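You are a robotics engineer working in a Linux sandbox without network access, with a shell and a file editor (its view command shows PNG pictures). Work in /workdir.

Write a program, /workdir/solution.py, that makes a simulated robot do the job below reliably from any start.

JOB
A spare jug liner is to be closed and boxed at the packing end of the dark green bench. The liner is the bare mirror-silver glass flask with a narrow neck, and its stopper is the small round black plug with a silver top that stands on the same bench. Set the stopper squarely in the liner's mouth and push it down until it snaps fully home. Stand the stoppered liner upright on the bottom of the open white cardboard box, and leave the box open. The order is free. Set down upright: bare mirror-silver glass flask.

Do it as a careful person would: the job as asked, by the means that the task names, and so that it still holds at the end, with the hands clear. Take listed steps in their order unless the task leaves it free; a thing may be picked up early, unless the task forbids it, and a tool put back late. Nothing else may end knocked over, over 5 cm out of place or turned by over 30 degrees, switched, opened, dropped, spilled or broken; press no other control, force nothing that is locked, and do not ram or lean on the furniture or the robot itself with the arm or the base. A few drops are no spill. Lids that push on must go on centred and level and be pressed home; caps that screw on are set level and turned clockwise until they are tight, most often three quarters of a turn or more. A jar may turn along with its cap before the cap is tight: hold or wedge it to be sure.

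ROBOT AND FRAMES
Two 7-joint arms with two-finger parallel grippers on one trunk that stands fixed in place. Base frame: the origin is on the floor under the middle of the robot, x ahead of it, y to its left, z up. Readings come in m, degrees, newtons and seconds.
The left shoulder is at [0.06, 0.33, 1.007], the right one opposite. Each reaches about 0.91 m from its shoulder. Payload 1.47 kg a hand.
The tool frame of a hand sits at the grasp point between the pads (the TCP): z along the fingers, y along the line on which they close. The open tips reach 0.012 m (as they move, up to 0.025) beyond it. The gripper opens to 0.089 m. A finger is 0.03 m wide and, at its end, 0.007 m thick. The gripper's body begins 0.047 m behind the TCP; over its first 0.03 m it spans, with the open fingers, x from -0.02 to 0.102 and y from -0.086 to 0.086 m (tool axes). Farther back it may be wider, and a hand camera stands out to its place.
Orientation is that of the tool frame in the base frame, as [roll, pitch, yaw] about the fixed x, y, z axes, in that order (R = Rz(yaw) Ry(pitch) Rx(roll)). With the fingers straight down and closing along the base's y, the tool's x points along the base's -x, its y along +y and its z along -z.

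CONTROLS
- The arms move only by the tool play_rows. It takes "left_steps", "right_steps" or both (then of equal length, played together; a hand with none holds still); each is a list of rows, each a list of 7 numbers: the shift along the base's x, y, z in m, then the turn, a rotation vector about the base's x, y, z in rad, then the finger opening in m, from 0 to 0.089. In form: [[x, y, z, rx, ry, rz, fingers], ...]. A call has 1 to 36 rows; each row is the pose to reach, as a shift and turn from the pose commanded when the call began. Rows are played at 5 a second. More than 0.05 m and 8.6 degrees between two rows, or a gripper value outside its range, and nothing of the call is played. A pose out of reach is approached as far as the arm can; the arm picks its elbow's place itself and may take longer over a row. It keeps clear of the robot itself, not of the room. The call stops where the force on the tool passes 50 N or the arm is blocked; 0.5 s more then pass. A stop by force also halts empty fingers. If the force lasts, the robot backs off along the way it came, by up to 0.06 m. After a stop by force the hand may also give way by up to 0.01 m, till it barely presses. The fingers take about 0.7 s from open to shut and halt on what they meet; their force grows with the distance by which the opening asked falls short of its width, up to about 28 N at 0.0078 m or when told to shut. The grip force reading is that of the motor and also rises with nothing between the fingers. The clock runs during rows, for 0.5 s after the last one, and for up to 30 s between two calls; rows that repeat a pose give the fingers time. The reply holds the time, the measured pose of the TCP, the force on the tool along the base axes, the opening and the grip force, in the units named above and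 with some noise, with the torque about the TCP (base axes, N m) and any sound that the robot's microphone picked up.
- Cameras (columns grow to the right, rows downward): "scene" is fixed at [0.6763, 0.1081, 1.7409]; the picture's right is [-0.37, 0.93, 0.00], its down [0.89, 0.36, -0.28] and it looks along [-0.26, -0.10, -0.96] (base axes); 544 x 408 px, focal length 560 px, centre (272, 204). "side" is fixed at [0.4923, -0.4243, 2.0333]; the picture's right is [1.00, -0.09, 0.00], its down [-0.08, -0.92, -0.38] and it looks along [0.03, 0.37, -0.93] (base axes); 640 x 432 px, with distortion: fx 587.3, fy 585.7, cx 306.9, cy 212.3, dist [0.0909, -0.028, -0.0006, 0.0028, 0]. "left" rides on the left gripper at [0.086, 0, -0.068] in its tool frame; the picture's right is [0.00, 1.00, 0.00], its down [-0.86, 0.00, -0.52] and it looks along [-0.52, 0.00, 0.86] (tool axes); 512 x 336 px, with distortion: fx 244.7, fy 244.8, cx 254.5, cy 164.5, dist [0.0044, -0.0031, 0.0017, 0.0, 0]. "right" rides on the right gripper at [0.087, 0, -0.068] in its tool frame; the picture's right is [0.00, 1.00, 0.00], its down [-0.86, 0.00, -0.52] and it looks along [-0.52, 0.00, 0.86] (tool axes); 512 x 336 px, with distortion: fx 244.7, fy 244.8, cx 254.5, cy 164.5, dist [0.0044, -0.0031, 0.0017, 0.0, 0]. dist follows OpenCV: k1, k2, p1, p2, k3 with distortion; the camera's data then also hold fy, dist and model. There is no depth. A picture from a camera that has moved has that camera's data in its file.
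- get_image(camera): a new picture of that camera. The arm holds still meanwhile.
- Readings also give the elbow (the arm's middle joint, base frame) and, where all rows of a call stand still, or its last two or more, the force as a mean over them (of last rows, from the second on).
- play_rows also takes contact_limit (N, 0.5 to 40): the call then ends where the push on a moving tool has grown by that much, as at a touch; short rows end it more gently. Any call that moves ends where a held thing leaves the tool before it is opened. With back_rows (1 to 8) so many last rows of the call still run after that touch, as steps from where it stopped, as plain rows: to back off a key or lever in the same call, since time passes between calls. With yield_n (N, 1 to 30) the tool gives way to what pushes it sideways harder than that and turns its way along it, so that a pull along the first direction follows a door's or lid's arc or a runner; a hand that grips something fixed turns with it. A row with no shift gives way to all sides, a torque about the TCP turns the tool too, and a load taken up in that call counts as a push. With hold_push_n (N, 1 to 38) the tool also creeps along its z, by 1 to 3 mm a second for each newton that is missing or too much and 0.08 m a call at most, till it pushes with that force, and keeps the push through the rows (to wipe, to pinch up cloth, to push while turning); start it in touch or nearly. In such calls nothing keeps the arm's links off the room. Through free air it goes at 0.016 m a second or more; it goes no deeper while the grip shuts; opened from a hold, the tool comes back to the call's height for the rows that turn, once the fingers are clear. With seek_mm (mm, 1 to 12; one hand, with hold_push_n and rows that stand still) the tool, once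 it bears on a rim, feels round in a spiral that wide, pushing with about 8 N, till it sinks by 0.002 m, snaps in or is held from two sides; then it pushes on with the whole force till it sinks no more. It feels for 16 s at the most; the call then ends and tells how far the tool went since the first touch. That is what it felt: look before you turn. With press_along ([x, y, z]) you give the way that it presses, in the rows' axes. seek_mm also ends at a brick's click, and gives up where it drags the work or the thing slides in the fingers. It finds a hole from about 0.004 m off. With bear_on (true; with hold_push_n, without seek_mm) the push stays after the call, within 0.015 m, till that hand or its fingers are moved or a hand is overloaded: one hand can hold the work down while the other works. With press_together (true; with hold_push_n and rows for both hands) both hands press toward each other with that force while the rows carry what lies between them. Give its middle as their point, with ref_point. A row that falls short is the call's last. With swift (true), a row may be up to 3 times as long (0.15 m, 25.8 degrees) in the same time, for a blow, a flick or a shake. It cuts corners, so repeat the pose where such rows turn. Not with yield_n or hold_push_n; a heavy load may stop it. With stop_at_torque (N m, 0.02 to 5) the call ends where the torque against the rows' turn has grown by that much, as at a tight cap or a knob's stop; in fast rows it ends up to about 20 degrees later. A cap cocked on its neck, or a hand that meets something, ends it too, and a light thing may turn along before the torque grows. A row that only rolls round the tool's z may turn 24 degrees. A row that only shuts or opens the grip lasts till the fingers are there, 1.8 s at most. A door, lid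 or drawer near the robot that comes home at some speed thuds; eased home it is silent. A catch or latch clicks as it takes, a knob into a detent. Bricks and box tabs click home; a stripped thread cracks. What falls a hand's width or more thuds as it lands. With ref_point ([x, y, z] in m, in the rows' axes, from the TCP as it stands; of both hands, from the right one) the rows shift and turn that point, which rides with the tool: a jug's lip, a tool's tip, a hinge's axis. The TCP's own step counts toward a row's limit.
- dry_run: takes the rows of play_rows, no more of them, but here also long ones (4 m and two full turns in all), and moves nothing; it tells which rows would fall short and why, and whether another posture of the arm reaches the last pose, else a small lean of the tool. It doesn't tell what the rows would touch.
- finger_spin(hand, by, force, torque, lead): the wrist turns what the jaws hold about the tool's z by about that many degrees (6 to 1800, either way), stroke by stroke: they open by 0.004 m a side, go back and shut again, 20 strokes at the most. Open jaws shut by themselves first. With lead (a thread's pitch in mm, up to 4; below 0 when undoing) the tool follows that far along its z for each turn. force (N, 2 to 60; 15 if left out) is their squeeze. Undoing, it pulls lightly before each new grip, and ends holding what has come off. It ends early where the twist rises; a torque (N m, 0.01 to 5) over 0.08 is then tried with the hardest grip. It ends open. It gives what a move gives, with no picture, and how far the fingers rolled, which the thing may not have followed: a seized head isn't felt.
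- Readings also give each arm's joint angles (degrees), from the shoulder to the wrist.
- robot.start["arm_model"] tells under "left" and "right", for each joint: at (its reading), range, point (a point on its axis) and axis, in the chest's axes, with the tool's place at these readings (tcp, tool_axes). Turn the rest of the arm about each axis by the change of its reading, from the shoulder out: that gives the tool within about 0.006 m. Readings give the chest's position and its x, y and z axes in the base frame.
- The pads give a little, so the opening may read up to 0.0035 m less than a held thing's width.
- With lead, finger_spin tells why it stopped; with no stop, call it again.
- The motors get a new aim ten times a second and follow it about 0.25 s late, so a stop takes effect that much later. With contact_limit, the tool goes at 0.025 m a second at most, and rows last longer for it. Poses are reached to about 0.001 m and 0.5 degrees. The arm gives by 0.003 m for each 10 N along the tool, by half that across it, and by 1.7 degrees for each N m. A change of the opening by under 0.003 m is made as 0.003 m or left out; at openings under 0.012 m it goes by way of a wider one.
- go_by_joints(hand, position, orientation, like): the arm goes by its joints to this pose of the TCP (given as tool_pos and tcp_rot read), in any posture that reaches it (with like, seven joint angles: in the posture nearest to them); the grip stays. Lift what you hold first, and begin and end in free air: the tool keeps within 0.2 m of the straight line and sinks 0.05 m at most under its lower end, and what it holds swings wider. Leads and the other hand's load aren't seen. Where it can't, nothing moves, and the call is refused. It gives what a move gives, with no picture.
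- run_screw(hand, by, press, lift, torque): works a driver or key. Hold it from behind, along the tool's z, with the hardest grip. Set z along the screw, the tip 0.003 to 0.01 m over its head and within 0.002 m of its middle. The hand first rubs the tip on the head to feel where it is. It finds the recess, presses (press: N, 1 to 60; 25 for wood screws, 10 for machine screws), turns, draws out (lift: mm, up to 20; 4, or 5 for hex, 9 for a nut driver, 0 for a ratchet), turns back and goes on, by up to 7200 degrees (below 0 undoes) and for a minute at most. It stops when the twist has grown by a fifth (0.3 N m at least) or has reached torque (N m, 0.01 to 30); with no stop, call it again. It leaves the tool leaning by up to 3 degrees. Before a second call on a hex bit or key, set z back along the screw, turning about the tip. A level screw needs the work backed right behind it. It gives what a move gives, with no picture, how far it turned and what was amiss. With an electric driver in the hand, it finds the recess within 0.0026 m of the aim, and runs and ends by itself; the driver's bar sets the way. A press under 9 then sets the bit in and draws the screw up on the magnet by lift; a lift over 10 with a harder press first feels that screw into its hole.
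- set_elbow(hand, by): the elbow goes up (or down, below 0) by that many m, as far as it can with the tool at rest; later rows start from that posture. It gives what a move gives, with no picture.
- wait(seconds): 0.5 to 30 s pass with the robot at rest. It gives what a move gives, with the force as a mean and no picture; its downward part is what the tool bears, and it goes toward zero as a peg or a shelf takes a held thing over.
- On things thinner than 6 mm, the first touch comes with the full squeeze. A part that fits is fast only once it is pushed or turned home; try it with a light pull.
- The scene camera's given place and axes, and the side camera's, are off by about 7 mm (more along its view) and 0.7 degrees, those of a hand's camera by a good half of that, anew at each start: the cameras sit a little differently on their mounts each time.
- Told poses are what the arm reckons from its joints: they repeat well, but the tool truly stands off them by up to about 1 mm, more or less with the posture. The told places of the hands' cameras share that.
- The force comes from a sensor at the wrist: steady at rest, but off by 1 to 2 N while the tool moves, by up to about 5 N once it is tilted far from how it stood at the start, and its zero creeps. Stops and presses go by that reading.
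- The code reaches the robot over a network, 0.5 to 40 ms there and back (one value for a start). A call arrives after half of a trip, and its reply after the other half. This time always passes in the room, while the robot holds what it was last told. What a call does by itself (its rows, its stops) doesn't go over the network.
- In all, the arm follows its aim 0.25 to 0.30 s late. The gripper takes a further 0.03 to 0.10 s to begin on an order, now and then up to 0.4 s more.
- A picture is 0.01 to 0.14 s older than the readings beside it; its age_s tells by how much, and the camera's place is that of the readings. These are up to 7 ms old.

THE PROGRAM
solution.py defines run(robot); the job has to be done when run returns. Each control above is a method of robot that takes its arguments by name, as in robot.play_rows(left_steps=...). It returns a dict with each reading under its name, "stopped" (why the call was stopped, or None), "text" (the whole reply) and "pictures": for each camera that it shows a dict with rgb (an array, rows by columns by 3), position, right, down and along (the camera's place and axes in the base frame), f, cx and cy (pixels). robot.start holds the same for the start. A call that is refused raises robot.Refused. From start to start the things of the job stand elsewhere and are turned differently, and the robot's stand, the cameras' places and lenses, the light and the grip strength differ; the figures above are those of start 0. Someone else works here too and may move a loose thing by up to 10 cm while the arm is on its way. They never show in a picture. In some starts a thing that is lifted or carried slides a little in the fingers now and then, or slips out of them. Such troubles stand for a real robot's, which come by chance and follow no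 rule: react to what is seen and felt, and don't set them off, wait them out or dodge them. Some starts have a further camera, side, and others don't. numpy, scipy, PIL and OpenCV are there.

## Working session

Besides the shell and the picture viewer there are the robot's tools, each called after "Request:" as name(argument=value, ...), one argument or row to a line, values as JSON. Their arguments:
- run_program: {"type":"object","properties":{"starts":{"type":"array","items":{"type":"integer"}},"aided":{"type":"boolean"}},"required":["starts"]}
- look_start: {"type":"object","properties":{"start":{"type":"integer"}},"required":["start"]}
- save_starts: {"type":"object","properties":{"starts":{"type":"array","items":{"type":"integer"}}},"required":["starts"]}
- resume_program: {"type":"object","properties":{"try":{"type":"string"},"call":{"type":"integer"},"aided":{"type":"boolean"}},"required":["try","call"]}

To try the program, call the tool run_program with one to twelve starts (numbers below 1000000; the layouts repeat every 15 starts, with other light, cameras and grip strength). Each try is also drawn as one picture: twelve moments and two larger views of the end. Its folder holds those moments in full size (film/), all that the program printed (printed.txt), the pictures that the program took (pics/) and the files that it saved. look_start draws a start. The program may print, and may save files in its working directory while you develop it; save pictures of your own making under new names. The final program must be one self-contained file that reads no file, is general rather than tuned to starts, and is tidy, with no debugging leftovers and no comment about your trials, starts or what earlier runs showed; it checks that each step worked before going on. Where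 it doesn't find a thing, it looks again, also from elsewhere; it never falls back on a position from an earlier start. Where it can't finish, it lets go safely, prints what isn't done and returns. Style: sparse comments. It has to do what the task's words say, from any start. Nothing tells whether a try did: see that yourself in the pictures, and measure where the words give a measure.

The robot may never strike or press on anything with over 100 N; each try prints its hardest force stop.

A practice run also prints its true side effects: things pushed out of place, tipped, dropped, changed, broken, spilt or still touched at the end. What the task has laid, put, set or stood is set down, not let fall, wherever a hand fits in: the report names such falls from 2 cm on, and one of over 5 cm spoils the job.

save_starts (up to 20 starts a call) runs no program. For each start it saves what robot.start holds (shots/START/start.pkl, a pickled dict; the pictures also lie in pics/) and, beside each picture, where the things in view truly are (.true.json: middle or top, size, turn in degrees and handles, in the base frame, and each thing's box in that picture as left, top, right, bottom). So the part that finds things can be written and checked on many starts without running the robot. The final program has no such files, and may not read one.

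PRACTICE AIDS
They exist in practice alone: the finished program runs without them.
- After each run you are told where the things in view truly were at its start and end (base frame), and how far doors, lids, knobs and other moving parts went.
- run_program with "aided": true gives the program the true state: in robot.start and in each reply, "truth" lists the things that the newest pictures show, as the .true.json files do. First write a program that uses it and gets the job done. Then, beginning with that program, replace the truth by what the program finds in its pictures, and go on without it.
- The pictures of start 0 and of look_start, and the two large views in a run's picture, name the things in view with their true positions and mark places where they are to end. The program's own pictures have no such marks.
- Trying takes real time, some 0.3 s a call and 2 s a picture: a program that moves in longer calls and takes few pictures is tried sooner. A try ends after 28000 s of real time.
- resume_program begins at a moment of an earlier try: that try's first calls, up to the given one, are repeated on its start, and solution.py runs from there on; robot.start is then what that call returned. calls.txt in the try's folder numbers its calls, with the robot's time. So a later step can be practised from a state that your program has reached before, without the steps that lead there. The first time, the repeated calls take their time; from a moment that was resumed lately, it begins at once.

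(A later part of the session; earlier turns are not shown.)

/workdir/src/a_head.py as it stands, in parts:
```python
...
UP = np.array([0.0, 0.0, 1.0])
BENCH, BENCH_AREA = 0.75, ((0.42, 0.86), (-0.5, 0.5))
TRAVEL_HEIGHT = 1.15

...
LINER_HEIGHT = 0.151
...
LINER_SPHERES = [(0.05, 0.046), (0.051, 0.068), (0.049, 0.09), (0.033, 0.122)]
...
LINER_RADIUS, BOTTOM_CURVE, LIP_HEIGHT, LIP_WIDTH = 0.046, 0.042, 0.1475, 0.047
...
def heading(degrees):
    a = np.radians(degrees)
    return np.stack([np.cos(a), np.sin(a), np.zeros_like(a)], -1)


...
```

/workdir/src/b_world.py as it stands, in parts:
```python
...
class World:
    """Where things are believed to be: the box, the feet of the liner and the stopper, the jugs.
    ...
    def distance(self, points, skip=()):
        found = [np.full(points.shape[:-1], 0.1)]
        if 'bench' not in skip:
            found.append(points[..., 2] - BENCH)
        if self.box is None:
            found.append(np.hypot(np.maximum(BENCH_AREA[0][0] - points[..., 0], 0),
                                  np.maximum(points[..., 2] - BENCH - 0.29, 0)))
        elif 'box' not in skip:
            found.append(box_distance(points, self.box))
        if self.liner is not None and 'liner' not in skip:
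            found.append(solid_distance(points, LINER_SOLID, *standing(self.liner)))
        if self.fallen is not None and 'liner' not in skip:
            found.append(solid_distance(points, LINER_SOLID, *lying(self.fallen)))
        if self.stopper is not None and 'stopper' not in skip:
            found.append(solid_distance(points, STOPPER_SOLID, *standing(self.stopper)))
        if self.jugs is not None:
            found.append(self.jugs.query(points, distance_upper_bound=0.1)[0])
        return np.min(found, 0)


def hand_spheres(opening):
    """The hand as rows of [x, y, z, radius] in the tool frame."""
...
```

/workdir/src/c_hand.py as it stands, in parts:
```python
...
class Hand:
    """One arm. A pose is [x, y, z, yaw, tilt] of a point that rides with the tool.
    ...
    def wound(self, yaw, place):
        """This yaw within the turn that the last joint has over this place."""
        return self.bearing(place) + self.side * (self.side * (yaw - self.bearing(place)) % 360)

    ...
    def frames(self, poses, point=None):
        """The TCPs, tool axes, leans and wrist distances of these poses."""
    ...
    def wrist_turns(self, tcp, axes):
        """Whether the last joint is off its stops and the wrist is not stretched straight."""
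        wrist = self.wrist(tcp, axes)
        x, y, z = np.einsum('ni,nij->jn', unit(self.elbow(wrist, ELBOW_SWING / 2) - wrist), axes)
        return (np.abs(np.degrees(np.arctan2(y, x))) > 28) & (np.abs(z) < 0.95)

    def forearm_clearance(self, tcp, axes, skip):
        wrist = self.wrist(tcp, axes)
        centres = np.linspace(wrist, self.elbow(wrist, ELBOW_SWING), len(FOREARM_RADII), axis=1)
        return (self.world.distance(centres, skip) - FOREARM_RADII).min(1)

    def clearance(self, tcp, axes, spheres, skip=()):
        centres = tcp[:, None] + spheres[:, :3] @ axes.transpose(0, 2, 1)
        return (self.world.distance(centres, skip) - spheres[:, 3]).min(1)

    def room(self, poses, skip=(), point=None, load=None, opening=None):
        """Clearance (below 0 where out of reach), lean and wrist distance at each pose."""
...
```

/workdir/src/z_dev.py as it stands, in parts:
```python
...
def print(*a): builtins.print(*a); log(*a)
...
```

```bash
cd /workdir; cat src/g_job.py; cat src/z_dev.py
```

```text
# ---------------------------------------------------------------- the job

SURVEYS = [{'left': [(0.70, 0.32, 0), (0.62, 0.10, 0)], 'right': [(0.64, -0.02, 0), (0.66, -0.27, 0)]},
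           {'left': [(0.62, 0.25, 120), (0.60, -0.02, 170)], 'right': [(0.60, 0.05, 150), (0.64, -0.2, 110)]}]
NEARBY = grid(np.arange(-12, 13) * 0.0015, np.arange(-12, 13) * 0.0015, [0])
SLIDES = grid(np.arange(-6, 7) * 0.0015, (-0.002, 0, 0.002), np.arange(-11, 6) * 0.0015, [0])
BOX_SHIFTS = grid(np.arange(-5, 6) * 0.003, np.arange(-5, 6) * 0.003, (-3, 0, 3), [0], [0], [0], [0])
HOPS = sorted(0.0016 * grid(range(-3, 4), range(-3, 4)) @ heading([0, 60]), key=np.linalg.norm)[:31]


def footing(place):
    return Track(place, [0.05, 0.05, 0.0006])


class Job:
    def __init__(self, robot):
        self.robot, self.world = robot, World()
        self.hands = [Hand(robot, name, self.world) for name in ('left', 'right')]
        self.cameras = {name: Camera(0.008 if name in ('left', 'right') else 0.014)
                        for name in robot.start['pictures']}
        self.closed = self.boxed = False
        self.origin, self.mirages = None, []

    # ---- looking

    def look(self, name):
        camera = self.cameras[name]
        view = View(self.robot.get_image(camera=name)['pictures'][name], camera.mount, camera.doubt)
        for hand in self.hands:
            view.blind(hand.jaws() if hand.name == name else hand.body())
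        return view

    def look_at(self, hand, target, distance, yaw, skip=(), tilt=0):
        """Bring the hand's camera to a view of the target; a load is measured and left out of the view."""
        hand.travel(plan_view(hand, target, distance, yaw, skip, tilt))
        return self.look_past_load(hand)

    def look_past_load(self, hand):
        view = self.look(hand.name)
        if hand.grip is not None:
            self.measure_grip(hand, view)
            view.blind(carried(hand.load, *hand.measured()))
        return view

    def measure_grip(self, hand, view):
        if not hand.holds():
            raise Setback('the stopper has left the fingers')
        shape = stopper_shape(in_hand(*hand.measured()))

        def match(turned, spread):
            start = nudge(shape, hand.grip + [0, 0, 0, turned], view, SLIDES)
            return fit(shape, start, [0.005, 0.0007, 0.005, spread], [view])

        grip, support = match(0, 0.01)
        if support < 0.55 or np.linalg.norm(grip[:3]) > 0.003:
            other = max((match(turned, 3) for turned in range(-15, 16, 3)), key=lambda found: found[1])
            if other[1] > support + 0.06:
                grip, support = other
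        if support > 0.3:
            hand.hold(grip, self.closed)

    def locate(self, hand, shape, track, view):
        """Refine the place of a standing thing, and the camera's mount with it."""
        camera = self.cameras[hand.name]
        spread = [0.01, 0.01, 0.005, *track.spread[3:]]
        place, support = fit(shape, nudge(shape, track.values, view, NEARBY), spread, [view])
        seen_before = any(t is track for t, _ in camera.sightings)
        allowed = 0.006 if camera.calibrated else 0.018
        if support < 0.42 or (seen_before and np.linalg.norm((place - track.values)[:2]) > allowed):
            raise Setback('a thing is not where it was seen before')
        camera.learn(track, Sighting(shape, place, view))
        return track.values.copy()

    def walk_round(self, hand, shape, foot, height):
        """Look at a standing thing from three sides, which calibrates the hand's camera; gives its track."""
        camera, track = self.cameras[hand.name], footing(foot)
        for yaw in hand.yaws(foot)[[16, 9, 2][2 * camera.calibrated:]]:
            self.locate(hand, shape, track, self.look_at(hand, track.values + height * UP, 0.16, yaw))
        camera.calibrated = True
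        return track

    def refit_box(self, views, spread):
        box, support = fit(Box(), nudge(Box(), self.world.box, views[-1], BOX_SHIFTS), spread, views, (6, 4, 3, 2))
        if support < 0.4:
            raise Setback('the box is not where it was seen before')
        self.world.box = box

    def inspect_box(self, hand):
        top = np.array([*self.world.box[:2], BENCH + 0.22])
        self.refit_box([self.look_at(hand, top, 0.3, hand.pose[3], ('box',))], [0.01, 0.01, 3, 2, 6, 2, 6])

    def survey(self):
        """Find everything afresh, from further places if need be."""
        for hand in self.hands:
            hand.park()
        views = [self.look(name) for name in self.cameras if name not in ('left', 'right')]
        for stations in SURVEYS:
            self.world.forget()
            for hand in self.hands:
                if hand.grip is None:
                    for x, y, aside in stations[hand.name]:
                        target = np.array([x, y, BENCH + 0.1])
                        views.append(self.look_at(hand, target, 0.45, hand.bearing(target) + hand.side * (35 + aside)))
                    hand.park()
            missing = self.interpret(views)
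            if not missing:
                return
        raise Setback(f'the {missing} was not found')

    def interpret(self, views):
        """Fill the world from these views; gives the name of a thing that they do not show."""
        world = self.world
        yaws = np.arange(0, 180, 4.0)
        score, index, x, y = search(views, [box_template(yaw) for yaw in yaws], BENCH_AREA, 0.005, 2)[0]
        if score < 0.3:
            return 'box'
        near = [view for view in views if view.doubt < 0.01]
        world.box = fit(Box(), [x, y, yaws[index], *FLAP_ANGLES], [0.008, 0.008, 2, 1, 4, 1, 4], near, (7, 5, 3))[0]
        jugs = find_jugs(views, world.box)
        world.jugs = spatial.cKDTree(jugs) if len(jugs) else None

        def best(templates, usual, cell=0.002, slack=1):
            """The best match as a share of a usual true one's score, with its template and place."""
            for score, index, x, y in search(views, templates, BENCH_AREA, cell, slack):
                in_jug = world.jugs is not None and world.jugs.query([x, y, BENCH + 0.11])[0] < 0.02
                if not in_jug and all(np.hypot(x - px, y - py) > 0.03 for px, py in self.mirages):
                    return score / usual, index, np.array([x, y, BENCH])
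            return 0, 0, None

        holding = self.holder() is not None
        if holding and self.closed:
            return None
        cap, headings, guesses = [(CAP[1], 0), (DOME, -1)], np.arange(0, 360, 10.0), {}
        if not holding:
            guesses['closed'] = best([ring_template(BENCH + SEATED, cap)], 0.37)
        if not self.closed:
            guesses['open'] = best([ring_template(BENCH, [(RIM, -1), (MOUTH, 1)])], 0.53)
            guesses['lying'] = best([lying_template(yaw) for yaw in headings], 0.6, 0.004, 2)
        state = max(guesses, key=lambda name: guesses[name][0])
        share, index, place = guesses[state]
        if share < 0.63:
            return 'liner'
        if state == 'closed':
            self.closed = True
            self.place_stopper(place + SEATED * UP)
            return None
        if state == 'lying':
            world.fallen = np.array([*place[:2], BENCH + LINER_RADIUS, headings[index]])
        else:
            world.liner = place
        if not holding:
            share, _, world.stopper = best([ring_template(BENCH, cap)], 0.35)
            if share < 0.63:
                return 'stopper'
        return None

    # ---- handling

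    def choose_hand(self, plan_place, prepare):
        """The hand for the next carry, once its own camera has seen what matters."""
        prepared = []
        while True:
            hand, pose, free = plan_transfer(self.hands, plan_place)
            self.other(hand).park()
            if hand in prepared:
                return hand, pose
            prepare(hand, free)
            prepared.append(hand)

    def place_stopper(self, foot):
        self.world.stopper = foot
        if self.closed:
            self.world.liner = foot - SEATED * UP

    def take(self, hand, pose, plan_place):
        """Grip the stopper by its cap and lift it; gives the weight that came with it."""
        world, shape, track = self.world, stopper_shape(), footing(self.world.stopper)
        view = self.look_at(hand, world.stopper + 0.05 * UP, 0.15, pose[3])
        self.place_stopper(self.locate(hand, shape, track, view))
        pose = plan_transfer([hand], plan_place)[1]
        hand.travel(raised(pose, 0.05))
        self.place_stopper(self.locate(hand, shape, track, self.look(hand.name)))
        pose[:2] = world.stopper[:2]
        empty = hand.force()
        hand.move([raised(pose, 0.04), pose], step=0.012, contact_limit=5)
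        hand.fingers(0)
        if not hand.holds():
            raise Setback('the fingers did not close on the cap')
        self.origin = world.stopper.copy()
        self.measure_first_grip(hand, pose[4])
        world.stopper = None
        if self.closed:
            world.liner = None
        hand.move(raised(hand.pose, 0.015), step=0.006)
        return (empty - hand.force())[2]

    def measure_first_grip(self, hand, tilt):
        """The stopper still stands, centred by the jaws, which also tells about the camera's mount."""
        view, shape = self.look(hand.name), stopper_shape(in_hand(*hand.measured()))
        height = self.world.stopper[2] + GRIP_HEIGHT - hand.measured()[0][2]
        track = Track([0, 0, height, tilt], [0.005, 0.0005, 0.0007, 0.5])
        grip, support = fit(shape, nudge(shape, track.values, view, SLIDES), [0.005, 0.002, 0.004, 0.5], [view])
        if support > 0.4 and np.abs(grip - track.values)[:3].max() < 0.005:
            self.cameras[hand.name].learn(track, Sighting(shape, grip, view))
        hand.hold(track.values.copy(), self.closed)

    def put_back(self, hand):
        """Stand what the hand holds on the bench, close to where it was taken."""
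        level = BENCH + BELLY * self.closed
        places = [np.array([self.origin[0] + dx, self.origin[1] + dy, level])
                  for dx, dy in grid((0, 0.03), (0, 0.035, -0.035, 0.07, -0.07))]
        _, pose, free = best_station(hand, places, hand.grip[3], [0, 0.03, 0.06], 0.03, (), hand.pose[3], opening=WIDE)
        if free < 0.001:
            raise Setback('there is no room to set the load down')
        hand.travel(raised(pose, 0.035))
        hand.touch_down(raised(pose, -0.012))
        self.world.stopper = np.array([*pose[:2], BENCH + SEATED * self.closed])
        self.place_stopper(self.world.stopper)
        hand.let_go()

    def plan_end(self, hand, plan_place):
        _, end, free = plan_place(hand, hand.grip, hand.pose[3])
        if free < 0.001:
            self.put_back(hand)
            raise Setback('the grip leaves no room for the hand')
        return end

    def stand_liner_up(self):
        """Take a lying liner by its lip and roll it upright on its round bottom."""
        world = self.world
        if self.holder():
            self.put_back(self.holder())
        hand = plan_righting(self.hands)[0]
        self.other(hand).park()
        if not self.cameras[hand.name].calibrated:
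            self.place_stopper(self.walk_round(hand, stopper_shape(), world.stopper, 0.05).values.copy())
        track = Track(world.fallen, [0.05, 0.05, 0.001, 6])
        self.mirages.append(world.fallen[:2])
        for aside in (0, 30, -30):
            yaw = hand.wound(world.fallen[3] + 180 + aside, world.fallen)
            view = self.look_at(hand, world.fallen[:3], 0.18, yaw, tilt=25)
            world.fallen = self.locate(hand, lying_rim_shape(), track, view)
        self.mirages.pop()
        _, point, path = plan_righting([hand])
        hand.set_point(point)
        hand.travel(path[0])
        hand.fingers(CAP_WIDTH)
        hand.trim()
        hand.move(path[1], step=0.008, contact_limit=4)
        hand.fingers(0)
        if not hand.holds(LIP_WIDTH):
            raise Setback("the fingers did not close on the liner's neck")
        hand.move(path[2:], step=0.01, twist=3)
        hand.follow(raised(path[-1], -0.008), step=0.002, contact_limit=3)
        world.fallen, world.liner = None, np.array([*path[-1, :2], BENCH])
        hand.let_go(CAP_WIDTH)
        hand.fingers(WIDE)

    def close_liner(self, hand):
        world, rim = self.world, rim_shape()

        def prepare(hand, free):
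            world.liner = self.walk_round(hand, rim, world.liner, LINER_HEIGHT).values.copy()
            if free < 0.018 and box_distance(world.liner + LINER_HEIGHT * UP, world.box) < 0.15:
                self.inspect_box(hand)

        if hand is None:
            hand, pose = self.choose_hand(plan_insert, prepare)
            self.take(hand, pose, plan_insert)
        else:
            prepare(hand, 1)
        view = self.look_at(hand, world.liner + LINER_HEIGHT * UP, 0.185, self.plan_end(hand, plan_insert)[3])
        world.liner = self.locate(hand, rim, footing(world.liner), view)
        end = self.plan_end(hand, plan_insert)
        hand.travel(raised(end, 0.04))
        self.enter_mouth(hand, end)
        snapped = hand.press(33)
        self.closed = True
        self.place_stopper(np.array([*hand.pose[:2], BENCH + SEATED]))
        hand.let_go()
        if not snapped:
            self.press_with_tips(hand)

    def enter_mouth(self, hand, end):
        """Lower the plug into the mouth; where it lands on the rim, feel round for the opening."""
        above = 0.021
        self.look_past_load(hand)
        hand.follow(raised(np.append(end[:4], hand.grip[3]), above), step=0.005, contact_limit=3)
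        self.look_past_load(hand)
        for hop in HOPS:
            aim = np.array([*(end[:3] + hop), end[3], hand.grip[3]])
            hand.move([raised(hand.pose, end[2] + above - hand.pose[2]), raised(aim, above)], step=0.005)
            hand.trim()
            height = hand.touch_down(raised(aim, -0.01)) - 0.01
            if height > 0.006:
                self.look_past_load(hand)
                height = hand.pose[2] - end[2]
            if height < 0.007:
                return
            if height > 0.021:
                break
            above = height + 0.004
        hand.move(raised(hand.pose, 0.03), step=0.01)
        self.cameras[hand.name].reset()
        raise Setback('the plug did not find the mouth')

    def press_with_tips(self, hand):
        """Push on the stopper's top with the shut fingers, which cannot slide along it."""
        tilt = hand.pose[4]
        hand.fingers(0)
        hand.set_point([0.011 * np.clip(tilt / 10, -1, 1), 0, 0.025])
        top = np.array([*(self.world.stopper + STOPPER_HEIGHT * UP), *hand.pose[3:]])
        hand.move(raised(top, 0.018), step=0.01)
        if not hand.follow(raised(top, -0.008), step=0.003, contact_limit=3):
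            hand.press(38)
        hand.move(raised(top, 0.04), step=0.01)
        hand.set_point(np.zeros(3))
        hand.fingers(WIDE)

    def box_liner(self, hand):
        world = self.world

        def prepare(hand, _):
            if not self.cameras[hand.name].calibrated:
                self.place_stopper(self.walk_round(hand, stopper_shape(), world.stopper, 0.05).values.copy())
            self.inspect_box(hand)

        if hand is None:
            hand, pose = self.choose_hand(plan_boxing, prepare)
            if self.take(hand, pose, plan_boxing) < 1.5:
                if hand.holds():
                    self.closed, world.liner = False, self.origin - SEATED * UP
                    hand.hold(hand.grip)
                    hand.move(raised(hand.pose, 0.03), step=0.01)
                raise Setback('the liner did not come up with its stopper')
        hand.travel(raised(self.plan_end(hand, plan_boxing), BOX_RISE))
        self.refit_box([self.look_past_load(hand)], [0.005, 0.005, 1.5, 1, 1, 1, 1])
        end = self.plan_end(hand, plan_boxing)
        hand.travel(raised(end, BOX_RISE))
        hand.move(raised(end, 0.035), step=0.015, twist=3, contact_limit=7)
        if hand.touch_down(raised(end, -0.012)) > 0.042:
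            raise Setback('the liner came to rest above the bottom of the box')
        self.place_stopper(np.array([*end[:2], BENCH + BOX_FLOOR + SEATED]))
        hand.let_go(RELEASE)
        hand.move(raised(hand.pose, 0.06), step=0.02)
        self.locate(hand, stopper_shape(), footing(world.stopper), self.look(hand.name))

    def stands_in_box(self):
        box, liner = self.world.box, self.world.liner
        if liner is None or not self.closed:
            return False
        offset = liner - [*box[:2], 0]
        return abs(offset @ heading(box[2])) < 0.06 and abs(offset @ heading(box[2] + 90)) < 0.04

    def other(self, hand):
        return self.hands[hand is self.hands[0]]

    def holder(self):
        return next((hand for hand in self.hands if hand.grip is not None), None)

    def work(self):
        self.survey()
        if self.world.fallen is not None:
            self.stand_liner_up()
        if not self.closed:
            self.close_liner(self.holder())
        if not self.stands_in_box():
            self.box_liner(self.holder())
        self.boxed = self.stands_in_box()

    def back_off(self):
        """Let things settle, open a hand that has lost its load, and rise clear of the bench."""
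        for hand in self.hands:
            hand.force()
            if hand.opening == 0 and not (hand.grip is not None and hand.holds()):
                hand.call('wait', seconds=2)
                hand.hold(None)
                hand.fingers(RELEASE)
            if hand.grip is None:
                hand.hold(None)
            clear = TRAVEL_HEIGHT - (0 if hand.grip is None else 0.08)
            if hand.pose[2] < clear - 0.005:
                above = raised(hand.pose, clear - hand.pose[2])
                hand.follow(hand.route(above)[0], step=0.02)
            hand.opening = WIDE if hand.grip is None else 0


def run(robot):
    job, trouble = Job(robot), None
    for _ in range(7):
        try:
            job.back_off()
            job.work()
            break
        except Setback as setback:
            trouble = setback
            print(f'Setback: {setback}.')
    for step in (lambda: job.holder() and job.put_back(job.holder()), job.back_off, *(hand.park for hand in job.hands)):
        try:
            step()
        except Setback as setback:
            print(f'While clearing up: {setback}.')
    if job.boxed:
        print('Done: the stoppered liner stands upright in the open box.')
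    else:
        print(f'Not done: the liner is not {"" if job.closed else "stoppered and not "}standing in the box ({trouble}).')


import pickle, time, builtins, traceback
LOG=open('log.txt','w')
def log(*a): builtins.print(*a,file=LOG,flush=True)
def print(*a): builtins.print(*a); log(*a)
np.set_printoptions(precision=4,suppress=True,linewidth=200)
PICS=[]; JOB=[]
class Spy:
    def __init__(s, robot):
        s.r, s.start, s.Refused, s.n, s.seen = robot, robot.start, robot.Refused, 0, {}
        s.last = {}; s.note(robot.start, 'start', {})
    def note(s, r, name, k):
        prev = s.last; s.last = {**s.last, **r}
        for t in r.get('truth', []):
            if t['name'] in ('bare glass liner', 'jug stopper', 'jug box'):
                o = s.seen.get(t['name'])
                if o and (np.linalg.norm(np.subtract(o['centre'], t['centre'])) > 0.004 or abs(o['tilt']-t['tilt'])>3):
                    rel = []
                    for h in ('left', 'right'):
                        f = lambda st, th: Rotation.from_euler('xyz', st[h + '_tcp_rot'], degrees=True).as_matrix().T @ (np.array(th['centre']) - st[h + '_tool_pos'])
                        a, b = f(prev, o), f(s.last, t); rel.append((np.linalg.norm(a - b), a.round(3), b.round(3)))
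                    m = min(rel, key=lambda x: x[0])
                    if m[0] > 0.003: log('ODD', s.n, s.last['t'], t['name'], o['centre'], t['centre'], 'tilt', t['tilt'], 'yaw', o['yaw'], t['yaw'], 'L', prev['left_tool_pos'], s.last['left_tool_pos'], 'R', prev['right_tool_pos'], s.last['right_tool_pos'], m[1], m[2])
            s.seen[t['name']] = t
        if r.get('heard') or r.get('stopped'): log('   call', s.n, s.last['t'], name, r.get('heard'), str(r.get('stopped'))[:110])
        if name == 'get_image':
            tag = '/'.join(f.name for f in traceback.extract_stack()[-7:-4] if f.name not in ('g', 'f'))
            PICS.append(dict(tag=tag, n=s.n, cam=k['camera'], pic=r['pictures'][k['camera']], truth=dict(s.seen), state={a: v for a, v in s.last.items() if a not in ('pictures', 'truth', 'text')}))
    def __getattr__(s, name):
        def f(**k):
            r = getattr(s.r, name)(**k); s.n += 1; s.note(r, name, k); return r
        return f
def traced(owner, name, show):
    old = owner[name] if isinstance(owner, dict) else getattr(owner, name)
    def g(*a, **k):
        r = old(*a, **k); log(f'[{SPY.n}]', name, show(r, a)); return r
    owner.__setitem__(name, g) if isinstance(owner, dict) else setattr(owner, name, g)
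G = globals()
traced(G, 'fit', lambda r, a: (type(a[0]).__name__, r[0], round(float(r[1]), 2)))
traced(G, 'search', lambda r, a: np.array(r)[:3].round(3).tolist())
traced(G, 'plan_transfer', lambda r, a: (r[0].name, r[1], round(r[2], 4)))
traced(G, 'plan_view', lambda r, a: r)
traced(G, 'plan_righting', lambda r, a: (r[0].name, r[2][1], r[2][-1]))
traced(G, 'find_jugs', lambda r, a: len(r))
traced(Job, 'plan_end', lambda r, a: r)
traced(Job, 'take', lambda r, a: r)
traced(Job, 'locate', lambda r, a: (r, a[0].cameras[a[1].name].mount))
traced(Hand, 'touch_down', lambda r, a: r)
traced(Hand, 'press', lambda r, a: r)
real_run = run
old_survey = Job.survey
def limited(self):
    self.surveys = getattr(self, 'surveys', 0) + 1
    if self.surveys > 3: raise Setback('dev limit')
    old_survey(self)
Job.survey = limited
def run(robot):
    global SPY
    SPY = Spy(robot)
    try: real_run(SPY)
    finally:
        pickle.dump(PICS, open('pics.pkl', 'wb')); log('cpu', time.process_time())
```

```bash
cd /workdir; cat src/e_see.py src/f_find.py; cat dev/ds.py; cat dev/rep.py
```

```text
# ---------------------------------------------------------------- pictures

class View:
    """A picture with its camera, that camera's [shift, turn] on its mount, and the doubt left in m."""

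    def __init__(self, picture, mount, doubt):
        self.picture, self.mount, self.doubt = picture, mount, doubt
        self.position = np.array(picture['position'])
        self.axes = np.column_stack([picture['right'], picture['down'], picture['along']])
        rgb = cv2.GaussianBlur(np.asarray(picture['rgb'], np.float32), (0, 0), 0.7)
        self.image = rgb / np.percentile(rgb, 90)
        self.valid = np.zeros(rgb.shape[:2], np.float32)
        self.valid[3:-3, 3:-3] = 1

    def project(self, points, mount=None):
        mount = self.mount if mount is None else mount
        local = ((points - self.position) @ self.axes - mount[:3]) @ turn(mount[3:])
        x, y = np.moveaxis(np.clip(local[..., :2] / np.maximum(local[..., 2:], 1e-3), -1.4, 1.4), -1, 0)
        lens = self.picture
        k1, k2, p1, p2, k3 = lens.get('dist', np.zeros(5))
        r2 = x * x + y * y
        gain = 1 + r2 * (k1 + r2 * (k2 + r2 * k3))
        return np.stack([lens['cx'] + lens['f'] * (x * gain + 2 * p1 * x * y + p2 * (r2 + 2 * x * x)),
                         lens['cy'] + lens.get('fy', lens['f']) * (y * gain + 2 * p2 * x * y + p1 * (r2 + 2 * y * y))], -1)

    def blind(self, spheres):
        """Leave out what these spheres hide."""
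        for centre, radius in zip(spheres[:, :3], spheres[:, 3] + 0.004):
            if (centre - self.position) @ self.axes[:, 2] > radius + 0.005:
                hull = cv2.convexHull(self.project(centre + radius * BALL).astype(np.int32))
                cv2.fillConvexPoly(self.valid, hull, 0)

    def sample(self, pixels, image=None):
        flat = pixels.reshape(-1, *pixels.shape[-2:]).astype(np.float32)
        values = cv2.remap(self.image if image is None else image, flat, None, cv2.INTER_LINEAR,
                           borderMode=cv2.BORDER_REPLICATE)
        return values.reshape(*pixels.shape[:-1], *values.shape[2:])

    def sees(self, pixels):
        return self.sample(pixels, self.valid) > 0.99

    def edges(self, pixels, normals, signs, reach):
        """The offset along each normal of the best edge within reach, and its contrast."""
        offsets = np.arange(-np.ceil(reach) - 1.5, np.ceil(reach) + 1.6, 0.5)
        line = pixels[:, None] + offsets[:, None] * normals[:, None]
        tangents = normals[:, None, ::-1] * [1, -1]
        profile = np.mean([self.sample(line + k * tangents) for k in (-1.5, 0, 1.5)], 0)
        strength, contrast = colour_step(profile[:, :-4], profile[:, 4:], signs[:, None])
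        inner = offsets[3:-3]
        before, here, after = strength[:, :-2], strength[:, 1:-1], strength[:, 2:]
        merit = np.sqrt(contrast[:, 1:-1]) * np.exp(-0.5 * (inner / reach) ** 2) * ((here >= before) & (here > after))
        best = np.arange(len(pixels)), merit.argmax(1)
        bend = np.minimum(before[best] - 2 * here[best] + after[best], -1e-9)
        offset = inner[best[1]] + np.clip(0.25 * (before[best] - after[best]) / bend, -0.25, 0.25)
        return offset, contrast[:, 1:-1][best] * (merit[best] > 0)


def colour_step(inside, outside, signs):
    """The size of a step in colour, and its contrast; 0 where the step goes against its sign."""
    change = outside - inside
    grey = change.mean(-1)
    size = np.sqrt(grey ** 2 + 4 * ((change - grey[..., None]) ** 2).mean(-1)) * (signs * grey >= 0)
    return size, size / ((inside + outside).mean(-1) / 2 + 0.15)


def circles(outline, count=48):
    around = heading(np.arange(count) * 360 / count)
    return np.concatenate([radius * around + height * UP for radius, height in outline])


BALL = circles([(np.cos(a), np.sin(a)) for a in np.radians([-70, -35, 0, 35, 70])], 10)


class Round:
    """Outlines of a round thing. `place` turns the fitted values into its foot and its axes."""

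    def __init__(self, parts, rings, place):
        self.parts, self.rings, self.place = parts, rings, place

    def points(self, values, marks):
        foot, axes = self.place(values)
        return foot + marks @ axes.T

    def outline(self, values, view):
        """Pairs of nearby marks on the visible outlines, and the sign of each edge."""
        pixels = [view.project(self.points(values, circles(part))).astype(np.float32) for part, _ in self.parts]
        hulls = [cv2.convexHull(p, returnPoints=False)[:, 0] for p in pixels]
        first, second, signs = [], [], []
        for index, (part, sign) in enumerate(self.parts):
            marks = circles(part)[hulls[index]]
            ahead = np.roll(marks, -1, 0)
            shown = [all(cv2.pointPolygonTest(pixels[k][hulls[k]], tuple(map(float, p)), True) < -3
                         for k in range(len(hulls)) if k != index and (k < index or len(self.rings) == 0))
                     for p in view.project(self.points(values, (marks + ahead) / 2))]
            first.append(marks[shown])
            second.append(ahead[shown])
            signs.append(np.full(sum(shown), sign))
        foot, axes = self.place(values)
        for ring, sign in self.rings:
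            if unit(view.position - foot - ring[1] * axes[:, 2]) @ axes[:, 2] > 0.15:
                marks = circles([ring])[::-1]
                first.append(marks)
                second.append(np.roll(marks, -1, 0))
                signs.append(np.full(len(marks), sign))
        return np.concatenate(first), np.concatenate(second), np.concatenate(signs)


class Box:
    """Edges of the box. A mark is [plate, along it, up it], in parts of the plate's size."""

    def points(self, values, marks):
        foot, along, up, half, height = (np.array(v)[marks[:, 0].astype(int)] for v in zip(*box_plates(values)))
        return foot + along * (half * marks[:, 1])[:, None] + up * (height * marks[:, 2])[:, None]

    def outline(self, values, view):
        first, second = [], []
        for plate in range(8):
            lines = [((-1, 0), (1, 0), 10), ((1, 0), (1, 1), 8)] if plate < 4 else \
                [((-1, 0), (1, 0), 12), ((-1, 1), (1, 1), 14), ((1, 0), (1, 1), 5), ((-1, 0), (-1, 1), 5)]
            for a, b, count in lines:
                marks = np.linspace((plate, *a), (plate, *b), count + 3)[1:-1]
                first.append(marks[:-1])
                second.append(marks[1:])
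        first, second = np.concatenate(first), np.concatenate(second)
        shown = ~hidden_by_box(self.points(values, (first + second) / 2), view.position, values)
        return first[shown], second[shown], np.zeros(shown.sum())


def hidden_by_box(points, eye, box):
    hidden = np.zeros(points.shape[:-1], bool)
    rays = unit(eye - points)
    for foot, along, up, half, height in box_plates(box):
        normal = np.cross(along, up)
        slope = rays @ normal
        run = (foot - points) @ normal / np.where(np.abs(slope) < 1e-6, 1e-6, slope)
        hit = points + run[..., None] * rays - foot
        hidden |= (run > 0.012) & (np.abs(hit @ along) < half + 0.002) & (np.abs(hit @ up - height / 2) < height / 2 + 0.002)
    return hidden


def trace(shape, values, view):
    """The shape's marks that the view shows, with their pixels, normals and signs."""
    first, second, signs = shape.outline(values, view)
    a, b = (view.project(shape.points(values, marks)) for marks in (first, second))
    keep = view.sees((a + b) / 2)
    return ((first + second) / 2)[keep], ((a + b) / 2)[keep], unit(b - a)[keep, ::-1] * [1, -1], signs[keep]


def nudge(shape, values, view, offsets):
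    """The offset values at which the shape's outline lies best on edges."""
    marks, pixels, normals, signs = trace(shape, values, view)
    if len(marks) < FEWEST_MARKS:
        return values
    offsets = np.pad(offsets, ((0, 0), (0, len(values) - offsets.shape[1])))
    slopes = [(view.project(shape.points(values + 1e-4 * step, marks))
               - view.project(shape.points(values, marks))) / 1e-4 for step in np.eye(len(values))]
    moved = pixels + np.tensordot(offsets, slopes, 1)
    contrast = colour_step(view.sample(moved - 1.5 * normals), view.sample(moved + 1.5 * normals), signs)[1]
    return values + offsets[np.minimum(contrast, 0.5).mean(1).argmax()]


class Sighting:
    """The edges that a view shows near the outline of a shape."""

    def __init__(self, shape, values, view, reach=2):
        self.shape, self.view = shape, view
        self.marks, self.pixels, self.normals, signs = trace(shape, values, view)
        self.weights = self.hits = np.zeros(0)
        if len(signs):
            offsets, contrast = view.edges(self.pixels, self.normals, signs, reach)
            self.pixels = self.pixels + offsets[:, None] * self.normals
            self.weights = np.clip((contrast - 0.04) / 0.12, 0, 1)
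            self.hits = self.weights * (np.abs(offsets) < 1.3)

    def errors(self, values, mount=None):
        pixels = self.view.project(self.shape.points(values, self.marks), mount)
        return np.sum((pixels - self.pixels) * self.normals, 1)


def adjust(errors_at, weights, start, centre, spread, scale):
    """Robust Gauss-Newton on pixel errors, with a Gaussian prior."""
    values = start.copy()
    for _ in range(3):
        errors = errors_at(values)
        slopes = np.column_stack([(errors_at(values + 1e-3 * step) - errors) / 1e-3 for step in np.diag(spread)])
        trust = 0.25 * weights / (1 + (errors / scale) ** 2) ** 2
        normal = slopes.T @ (slopes * trust[:, None]) + np.eye(len(values))
        values -= spread * np.linalg.solve(normal, slopes.T @ (trust * errors) + (values - centre) / spread)
    return values


def fit(shape, values, spread, views, reaches=(4, 3, 2)):
    """Fit the shape to the views; gives its values and the share of its outline that lies on edges."""
    values, spread = np.array(values, float), np.array(spread, float)
    centre = values.copy()
    for reach in (*reaches, 0):
        found = [Sighting(shape, values, view, reach or 2) for view in views]
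        hits = np.concatenate([s.hits for s in found])
        if len(hits) < FEWEST_MARKS:
            return values, 0.0
        if not reach:
            return values, hits.mean()
        values = adjust(lambda v: np.concatenate([s.errors(v) for s in found]),
                        np.concatenate([s.weights for s in found]), values, centre, spread, reach / 2)


class Track:
    """The values of a thing for as long as it stays put, and what was believed of them before."""

    def __init__(self, centre, spread):
        self.centre, self.spread = np.array(centre, float), np.array(spread, float)
        self.values = self.centre.copy()


class Camera:
    """A camera whose mount is estimated together with the things that it has seen."""

    def __init__(self, doubt):
        self.doubt = doubt
        self.reset()

    def reset(self):
        self.mount, self.sightings, self.calibrated = np.zeros(6), [], False

    def learn(self, track, sighting):
        self.sightings.append((track, sighting))
        tracks = list(dict.fromkeys(t for t, _ in self.sightings))
        ends = 6 + np.cumsum([len(t.values) for t in tracks])
        parts = {t: slice(end - len(t.values), end) for t, end in zip(tracks, ends)}
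        values = np.concatenate([self.mount, *(t.values for t in tracks)])
        centre = np.concatenate([np.zeros(6), *(t.centre for t in tracks)])
        spread = np.concatenate([MOUNT_SPREAD, *(t.spread for t in tracks)])
        weights = np.concatenate([s.weights for _, s in self.sightings])
        for scale in (30, 4, 1.2):
            values = adjust(lambda v: np.concatenate([s.errors(v[parts[t]], v[:6]) for t, s in self.sightings]),
                            weights, values, centre, spread, scale)
        self.mount[:] = values[:6]
        for t in tracks:
            t.values = values[parts[t]]


def in_hand(tcp, axes):
    def place(grip):
        foot, upright = gripped(grip)
        return tcp + axes @ foot, axes @ upright
    return place


def rim_shape():
    return Round([([RIM], -1)], [(MOUTH, 1)], standing)


def lying_rim_shape():
    return Round([([RIM], 0)], [(MOUTH, 0)], lying)


def stopper_shape(place=standing):
    return Round([(CAP, 0), (COLLAR, 0), (PLUG, 0)], [(DOME, -1)], place)


# ---------------------------------------------------------------- searching the bench

def lattice(area, cell, height, margin=0):
    xs, ys = (low + cell * np.arange(-margin, round((high - low) / cell) + margin) for low, high in area)
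    return np.stack(np.broadcast_arrays(xs[:, None], ys, height), -1)


def edge_layer(view, points):
    """The view laid on a level plane: its edges' strengths and directions, and where it sees."""
    pixels = view.project(points)
    red, green, blue = np.moveaxis(view.sample(pixels), -1, 0)
    grey = (red + green + blue) / 3
    slopes = [dx + 1j * dy for dx, dy in map(np.gradient, (grey, 1.5 * (green - grey)))]
    slope = np.where(np.abs(slopes[0]) > np.abs(slopes[1]), *slopes)
    contrast = np.abs(slope) / (grey + 0.15)
    seen = ndimage.minimum_filter(view.sees(pixels), 3)
    return seen * contrast ** 2 / (contrast ** 2 + 0.04 ** 2), slope / (np.abs(slope) + 1e-9), seen


def template_scores(view, templates, area, cell, slack):
    """How well each template fits at each place of the area, and what share of it is in view.

    A template has rows of [x, y, height, normal in degrees, sign of the edge].
    """
    margin = int(max(np.abs(t[:, :2]).max() for t in templates) / cell) + 2
    layers, responses = {}, {}
    rows, columns = lattice(area, cell, 0.0).shape[:2]
    scores, shares = np.zeros((2, len(templates), rows, columns), np.float32)
    for template, score, share in zip(templates, scores, shares):
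        for x, y, height, normal, sign in template:
            key = (round(height, 2), round(normal / 10) * 10 % (360 if sign else 180), sign)
            if key[0] not in layers:
                layers[key[0]] = edge_layer(view, lattice(area, cell, height, margin))
            strength, direction, seen = layers[key[0]]
            if key not in responses:
                cosine = (direction * np.complex64(np.exp(-1j * np.radians(key[1])))).real
                aligned = np.square(np.square(np.square(cosine))) * (sign * cosine >= 0)
                responses[key] = cv2.dilate(strength * (aligned - (0.15 if sign else 0.27)),
                                            np.ones((slack, slack), np.uint8))
            i, j = margin + round(x / cell), margin + round(y / cell)
            score += responses[key][i:i + rows, j:j + columns]
            share += seen[i:i + rows, j:j + columns]
        score /= len(template)
        share /= len(template)
    return scores, shares


def search(views, templates, area, cell, slack=1, count=4):
    """The best places for the templates over all views, as (score, template's number, x, y)."""
    total, weight = 0, 0.5
    for view in views:
        scores, shares = template_scores(view, templates, area, cell, slack)
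        size = 2 * round(view.doubt / cell) + 1
        blurred = ndimage.maximum_filter(scores, (1, size, size))
        total, weight = total + 0.9 * blurred + 0.1 * scores, weight + shares
    total = total / weight
    best, which = total.max(0), total.argmax(0)
    places, found = lattice(area, cell, 0.0)[..., :2], []
    for _ in range(count):
        index = np.unravel_index(best.argmax(), best.shape)
        found.append((best[index], which[index], *places[index]))
        best[np.linalg.norm(places - places[index], axis=-1) < 0.04] = -1
    return found


def ring_template(level, rings):
    angles = np.arange(0, 360, 10.0)
    return np.concatenate([np.column_stack([radius * heading(angles) + (level + height) * UP, angles, sign + 0 * angles])
                           for (radius, height), sign in rings])


def lying_template(yaw):
    """The liner on its side, about its mouth."""
    half = np.array([height - LINER_HEIGHT + 1j * radius for radius, height in LINER_OUTLINE])
    corners = np.concatenate([half, half[::-1].conj(), half[:1]]) * np.exp(1j * np.radians(yaw))
    return np.array([[p.real, p.imag, BENCH + 0.05, np.angle(1j * (b - a), deg=True), -1]
                     for a, b in zip(corners, corners[1:])
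                     for p in np.linspace(a, b, 2 * round(abs(b - a) / 0.009) + 1)[1::2]])


def box_template(yaw):
    rows = []
    for (foot, along, up, half, height), wall in zip(box_plates([0, 0, yaw, *FLAP_ANGLES])[4:], BOX_WALLS):
        for part, rise in itertools.product(np.linspace(-0.9, 0.9, 7), (0, height)):
            rows.append([*(foot + part * half * along + rise * up), yaw + wall[0], 0])
    return np.array(rows)


def find_jugs(views, box):
    """Points of the space over the bench that is black in every view of it."""
    heights = np.arange(0.02, 0.21, 0.03)
    points = np.stack([lattice(((0.44, 0.95), (-0.6, 0.65)), 0.008, BENCH + height) for height in heights])
    bench = lattice(((0.5, 0.8), (-0.3, 0.3)), 0.02, BENCH)
    seen_by, clear_in = np.zeros((2, *points.shape[:3]))
    for view in views:
        red, green, blue = np.moveaxis(view.sample(view.project(bench)), -1, 0)
        greenish = view.sees(view.project(bench)) & (green > 1.25 * red) & (green > 1.05 * blue)
        if greenish.sum() < 20:
            continue
        black = (view.image.max(2) < 0.55 * np.median(green[greenish])).astype(np.uint8)
        black = cv2.morphologyEx(black, cv2.MORPH_CLOSE, np.ones((11, 11), np.uint8))
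        black = cv2.dilate(black, np.ones((9, 9), np.uint8)).astype(np.float32)
        pixels = view.project(points)
        seen = view.sees(pixels) & ~hidden_by_box(points, view.position, box)
        seen_by += seen
        clear_in += seen & (view.sample(pixels, black) < 0.5)
    dark = (seen_by >= 2) & (clear_in == 0)
    lumps = ndimage.label(dark)[0]
    bulky = np.unique(lumps[ndimage.binary_erosion(dark, np.ones((3, 7, 7)))])
    return points[np.isin(lumps, bulky)]


import sys,pickle,glob,time; sys.path.insert(0,'/workdir')
src=''.join(open(f'/workdir/src/{n}.py').read() for n in ['a_head','b_world','c_hand','d_plan','e_see','f_find'] if glob.glob(f'/workdir/src/{n}.py'))
exec(compile(src,'src','exec'))
np.set_printoptions(precision=2,suppress=True,linewidth=200)
RUNS=sorted(glob.glob('/workdir/runs/008_*')+glob.glob('/workdir/runs/007_start[012]'),key=lambda s:int(s.split('start')[-1]))
def tool(e):
    h=e['cam']; s=e['state']; return np.array(s[h+'_tool_pos']),Rotation.from_euler('xyz',s[h+'_tcp_rot'],degrees=True).as_matrix()
def mkview(e,mount,load=None):
    v=View(e['pic'],mount,0.008 if e['cam'] in('left','right') else 0.014)
    if e['cam'] in('left','right'):
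        p,R=tool(e); sp=hand_spheres(e['state'][e['cam']+'_opening']); sp=sp[(np.abs(sp[:,1])>0.03)&(sp[:,3]<0.014)]
        if load is not None: sp=np.vstack([sp,load])
        v.blind(p+sp[:,:3]@R.T,sp[:,3]+0.004)
    return v
def draw(view,shape,values,sc=3,crop=None):
    im=np.clip(view.image[:,:,::-1],0,1)**0.7*255*(0.6+0.4*view.valid[...,None]); im=cv2.resize(im.astype(np.uint8),None,fx=sc,fy=sc,interpolation=cv2.INTER_CUBIC)
    m=Sighting(shape,values,view,2)
    if len(m.marks):
        px=trace(shape,values,view)[1]
        for p,q,w in zip(px,m.pixels,m.weights):
            cv2.circle(im,tuple(((p+.5)*sc-.5).round().astype(int).tolist()),1,(0,0,255),-1)
            if w>.3: cv2.circle(im,tuple(((q+.5)*sc-.5).round().astype(int).tolist()),1,(0,255,255),-1)
        if crop:
            c=((px.min(0)+px.max(0))/2*sc); im=cv2.getRectSubPix(im,(crop,crop),(float(c[0]),float(c[1])))
    return im
def sheet(ims,n,name='/workdir/dev/m1.png'):
    H=max(i.shape[0] for i in ims);W=max(i.shape[1] for i in ims); out=np.zeros((H*((len(ims)+n-1)//n),W*n,3),np.uint8)
    for k,i in enumerate(ims): out[k//n*H:k//n*H+i.shape[0],k%n*W:k%n*W+i.shape[1]]=i
    cv2.imwrite(name,out)
import sys,glob,re
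for r in sorted(glob.glob(f'/workdir/runs/{sys.argv[1]}_*'),key=lambda s:int(s.split('start')[-1])):
    L=open(r+'/log.txt').read().split('\n'); print(r.split('/')[-1],[l for l in L if l.startswith('cpu')],'touch',[round(float(l.split()[-1])*1000,1) for l in L if 'touch_down' in l],'take',[round(float(l.split()[-1]),1) for l in L if '] take' in l],'press',[l.split()[-1] for l in L if '] press' in l],'free',[re.findall(r"'(\w+)'",l)[0][0]+str(round(1000*float(re.findall(r'float64\((.*?)\)',l)[0]))) for l in L if 'plan_transfer' in l],'minsup',min([float(l.split()[-1][:-1]) for l in L if "fit ('Round" in l] or [9]),[float(l.split()[-1][:-1]) for l in L if "fit ('Box" in l])
    for l in L:
        if l.startswith(('ODD','Setback','While','Not')): print('    ',l[:290])
```

```bash
cd /workdir/dev; cat > tw2.py <<'E'
from ds import *
class Rb: pass
rb=Rb(); rb.start=pickle.load(open('/workdir/shots/8/start.pkl','rb')); W=World(); H=Hand(rb,'left',W); R=Hand(rb,'right',W)
W.box=np.array([0.729,-0.223,99,40,35,40,25]); W.stopper=np.array([0.6,0.34,BENCH])
W.fallen=np.array([0.58,0.08,0.796,102])
mouth=W.fallen
axis, raising = heading(mouth[3]), np.arange(0, 91, 10.0)
sine, cosine = np.sin(np.radians(raising)), np.cos(np.radians(raising))
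heights = ((LIP_HEIGHT - BOTTOM_CURVE) * sine + (LINER_RADIUS - BOTTOM_CURVE) * cosine + BOTTOM_CURVE + np.interp(raising, [45, 75], [0, 0.003]))
lip = np.append(mouth[:2], BENCH) - (LINER_HEIGHT - LIP_HEIGHT) * axis
np.set_printoptions(precision=3)
for hand,way,slope,run in itertools.product([H],(1,-1),(60,45),(0.105,0)):
        across, along = np.cos(np.radians(slope)), np.sin(np.radians(slope))
        point = np.array([0.006 * way, 0, 0.016])
        load = np.array([[*(point + (LIP_HEIGHT - height) * np.array([way * across, 0, along])), radius] for radius, height in LINER_SPHERES])
        path = np.column_stack([lip - run * np.outer(1 - cosine, axis) + np.outer(heights, UP), np.full(len(raising), hand.wound(mouth[3] + 90 - 90 * way, lip)), way * (raising - slope)])
        path = np.vstack([path[0] + [*(0.06 * (along * axis + across * UP)), 0, 0], path])
        free, lean, stretch = hand.room(path, ('liner',), point, load)
        tcp,ax=hand.frames(path, point)[:2]
        print(way,slope,run,path[1],'\n free',free,'\n lean',lean,'\n',hand.wrist_turns(tcp,ax).astype(int), '\n hand',hand.clearance(tcp,ax,hand_spheres(0.07),('liner',)),'\n fore',hand.forearm_clearance(tcp,ax,('liner',)), '\n along',ax[1][:,2], ax[-1][:,2])
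E
python tw2.py
```

```text
1 60 0.105 [  0.581   0.077   0.796 102.    -60.   ] 
 free [-0.015 -0.015 -0.015 -0.015 -0.015 -0.015 -0.015 -0.015 -0.015 -0.015 -0.015] 
 lean [ 0.     0.     0.     0.     0.     0.     0.     0.     0.     2.5   13.125] 
 [1 1 1 1 1 1 1 1 1 1 1] 
 hand [0.055 0.026 0.046 0.055 0.055 0.055 0.055 0.039 0.021 0.01  0.002] 
 fore [-0.015 -0.015 -0.015 -0.015 -0.015 -0.015 -0.015 -0.015 -0.015 -0.015 -0.015] 
 along [ 0.18  -0.847 -0.5  ] [ 0.068  0.376 -0.924]
1 60 0 [  0.581   0.077   0.796 102.    -60.   ] 
 free [-0.015 -0.015 -0.015 -0.015 -0.015 -0.015 -0.015 -0.015 -0.015 -0.015 -0.015] 
 lean [0. 0. 0. 0. 0. 0. 0. 0. 0. 0. 0.] 
 [1 1 1 1 1 1 1 1 1 1 1] 
 hand [0.055 0.026 0.046 0.055 0.055 0.055 0.055 0.055 0.055 0.055 0.055] 
 fore [-0.015 -0.015 -0.015 -0.015 -0.015 -0.015 -0.015 -0.015 -0.015 -0.015 -0.015] 
 along [ 0.18  -0.847 -0.5  ] [-0.104  0.489 -0.866]
1 45 0.105 [  0.581   0.077   0.796 102.    -45.   ] 
 free [-0.015 -0.015 -0.015 -0.015 -0.015 -0.015 -0.015 -0.015 -0.015 -0.015 -0.015] 
 lean [ 0.     0.     0.     0.     0.     0.     0.     0.     3.125 14.062 26.25 ] 
 [1 1 1 1 1 1 1 1 1 1 1] 
 hand [0.055 0.029 0.049 0.055 0.055 0.055 0.055 0.039 0.021 0.009 0.001] 
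 fore [-0.015 -0.015 -0.015 -0.015 -0.015 -0.015 -0.015 -0.015 -0.015 -0.015 -0.015] 
 along [ 0.147 -0.692 -0.707] [ 0.158  0.492 -0.856]
1 45 0 [  0.581   0.077   0.796 102.    -45.   ] 
 free [-0.015 -0.015 -0.015 -0.015 -0.015 -0.015 -0.015 -0.015 -0.015 -0.015 -0.015] 
 lean [0.    0.    0.    0.    0.    0.    0.    0.    0.    0.    5.312] 
 [1 1 1 1 1 1 1 1 1 1 1] 
 hand [0.055 0.029 0.049 0.055 0.055 0.055 0.055 0.055 0.055 0.043 0.025] 
 fore [-0.015 -0.015 -0.015 -0.015 -0.015 -0.015 -0.015 -0.015 -0.015 -0.015 -0.015] 
 along [ 0.147 -0.692 -0.707] [-0.086  0.662 -0.744]
-1 60 0.105 [  0.581   0.077   0.796 282.     60.   ] 
 free [-0.015 -0.015 -0.015 -0.015 -0.015 -0.015 -0.015 -0.015 -0.015 -0.015 -0.015] 
 lean [ 0.     0.     0.     0.     0.     0.     0.     0.     0.     2.5   13.125] 
 [1 1 1 1 1 1 1 1 1 1 1] 
 hand [ 0.017 -0.013  0.029  0.055  0.055  0.055  0.055  0.055  0.042  0.017  0.005] 
 fore [-0.015 -0.015 -0.015 -0.015 -0.015 -0.015 -0.015 -0.015 -0.015 -0.015 -0.015] 
 along [ 0.18  -0.847 -0.5  ] [ 0.068  0.376 -0.924]
-1 60 0 [  0.581   0.077   0.796 282.     60.   ] 
 free [-0.015 -0.015 -0.015 -0.015 -0.015 -0.015 -0.015 -0.015 -0.015 -0.015 -0.015] 
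 lean [0. 0. 0. 0. 0. 0. 0. 0. 0. 0. 0.] 
 [1 1 1 1 1 1 1 1 1 1 1] 
 hand [ 0.017 -0.013  0.029  0.055  0.055  0.055  0.055  0.055  0.055  0.055  0.055] 
 fore [-0.015 -0.015 -0.015 -0.015 -0.015 -0.015 -0.015 -0.015 -0.015 -0.015 -0.015] 
 along [ 0.18  -0.847 -0.5  ] [-0.104  0.489 -0.866]
-1 45 0.105 [  0.581   0.077   0.796 282.     45.   ] 
 free [-0.015 -0.015 -0.015 -0.015 -0.015 -0.015 -0.015 -0.015 -0.015 -0.015 -0.015] 
 lean [ 0.     0.     0.     0.     0.     0.     0.     0.     3.125 14.062 26.25 ] 
 [1 1 1 1 1 1 1 1 1 1 0] 
 hand [0.055 0.022 0.049 0.055 0.055 0.055 0.055 0.054 0.021 0.009 0.01 ] 
 fore [-0.015 -0.015 -0.015 -0.015 -0.015 -0.015 -0.015 -0.015 -0.015 -0.015 -0.015] 
 along [ 0.147 -0.692 -0.707] [ 0.158  0.492 -0.856]
-1 45 0 [  0.581   0.077   0.796 282.     45.   ] 
 free [-0.015 -0.015 -0.015 -0.015 -0.015 -0.015 -0.015 -0.015 -0.015 -0.015 -0.015] 
 lean [0.    0.    0.    0.    0.    0.    0.    0.    0.    0.    5.312] 
 [1 1 1 1 1 1 1 1 1 1 1] 
 hand [0.055 0.022 0.049 0.055 0.055 0.055 0.055 0.055 0.055 0.043 0.025] 
 fore [-0.015 -0.015 -0.015 -0.015 -0.015 -0.015 -0.015 -0.015 -0.015 -0.015 -0.015] 
 along [ 0.147 -0.692 -0.707] [-0.086  0.662 -0.744]
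```

```bash
cd /workdir; sed -i 's/found = \[np.full(points.shape\[:-1\], 0.1)\]/found = [np.full(points.shape[:-1], FAR)]/; s/distance_upper_bound=0.1)/distance_upper_bound=FAR)/' src/b_world.py; sed -i 's/^TRAVEL_HEIGHT = 1.15/TRAVEL_HEIGHT, FAR = 1.15, 0.15/' src/a_head.py; cd dev; time python tw.py
```

```text
-43.6 [-47.35] [0.33]
112.7 [124.47] [-0.25]
58.3 [71.23] [-0.56]
-123 [-114.41] [-0.82]
-52 [-43.57] [-0.37]
['0:l 15>-75 run0.07', '30:l 30>-60 run0.10', '60:l -45>45 run0.10', '90:l -45>45 run0.00', '120:none', '150:none', '180:none', '210:l -60>30 run0.00', '240:none', '270:none', '300:none', '330:r -15>75 run0.10']
['0:l -15>75 run0.10', '30:l 15>-75 run0.10', '60:none', '90:none', '120:none', '150:none', '180:none', '210:none', '240:none', '270:none', '300:none', '330:none']
['0:r 15>-75 run0.10', '30:none', '60:none', '90:none', '120:r -60>30 run0.00', '150:r -70>20 run0.00', '180:none', '210:none', '240:l -15>75 run0.00', '270:none', '300:none', '330:none']
real	0m10.814s
user	0m10.938s
sys	0m0.076s
```

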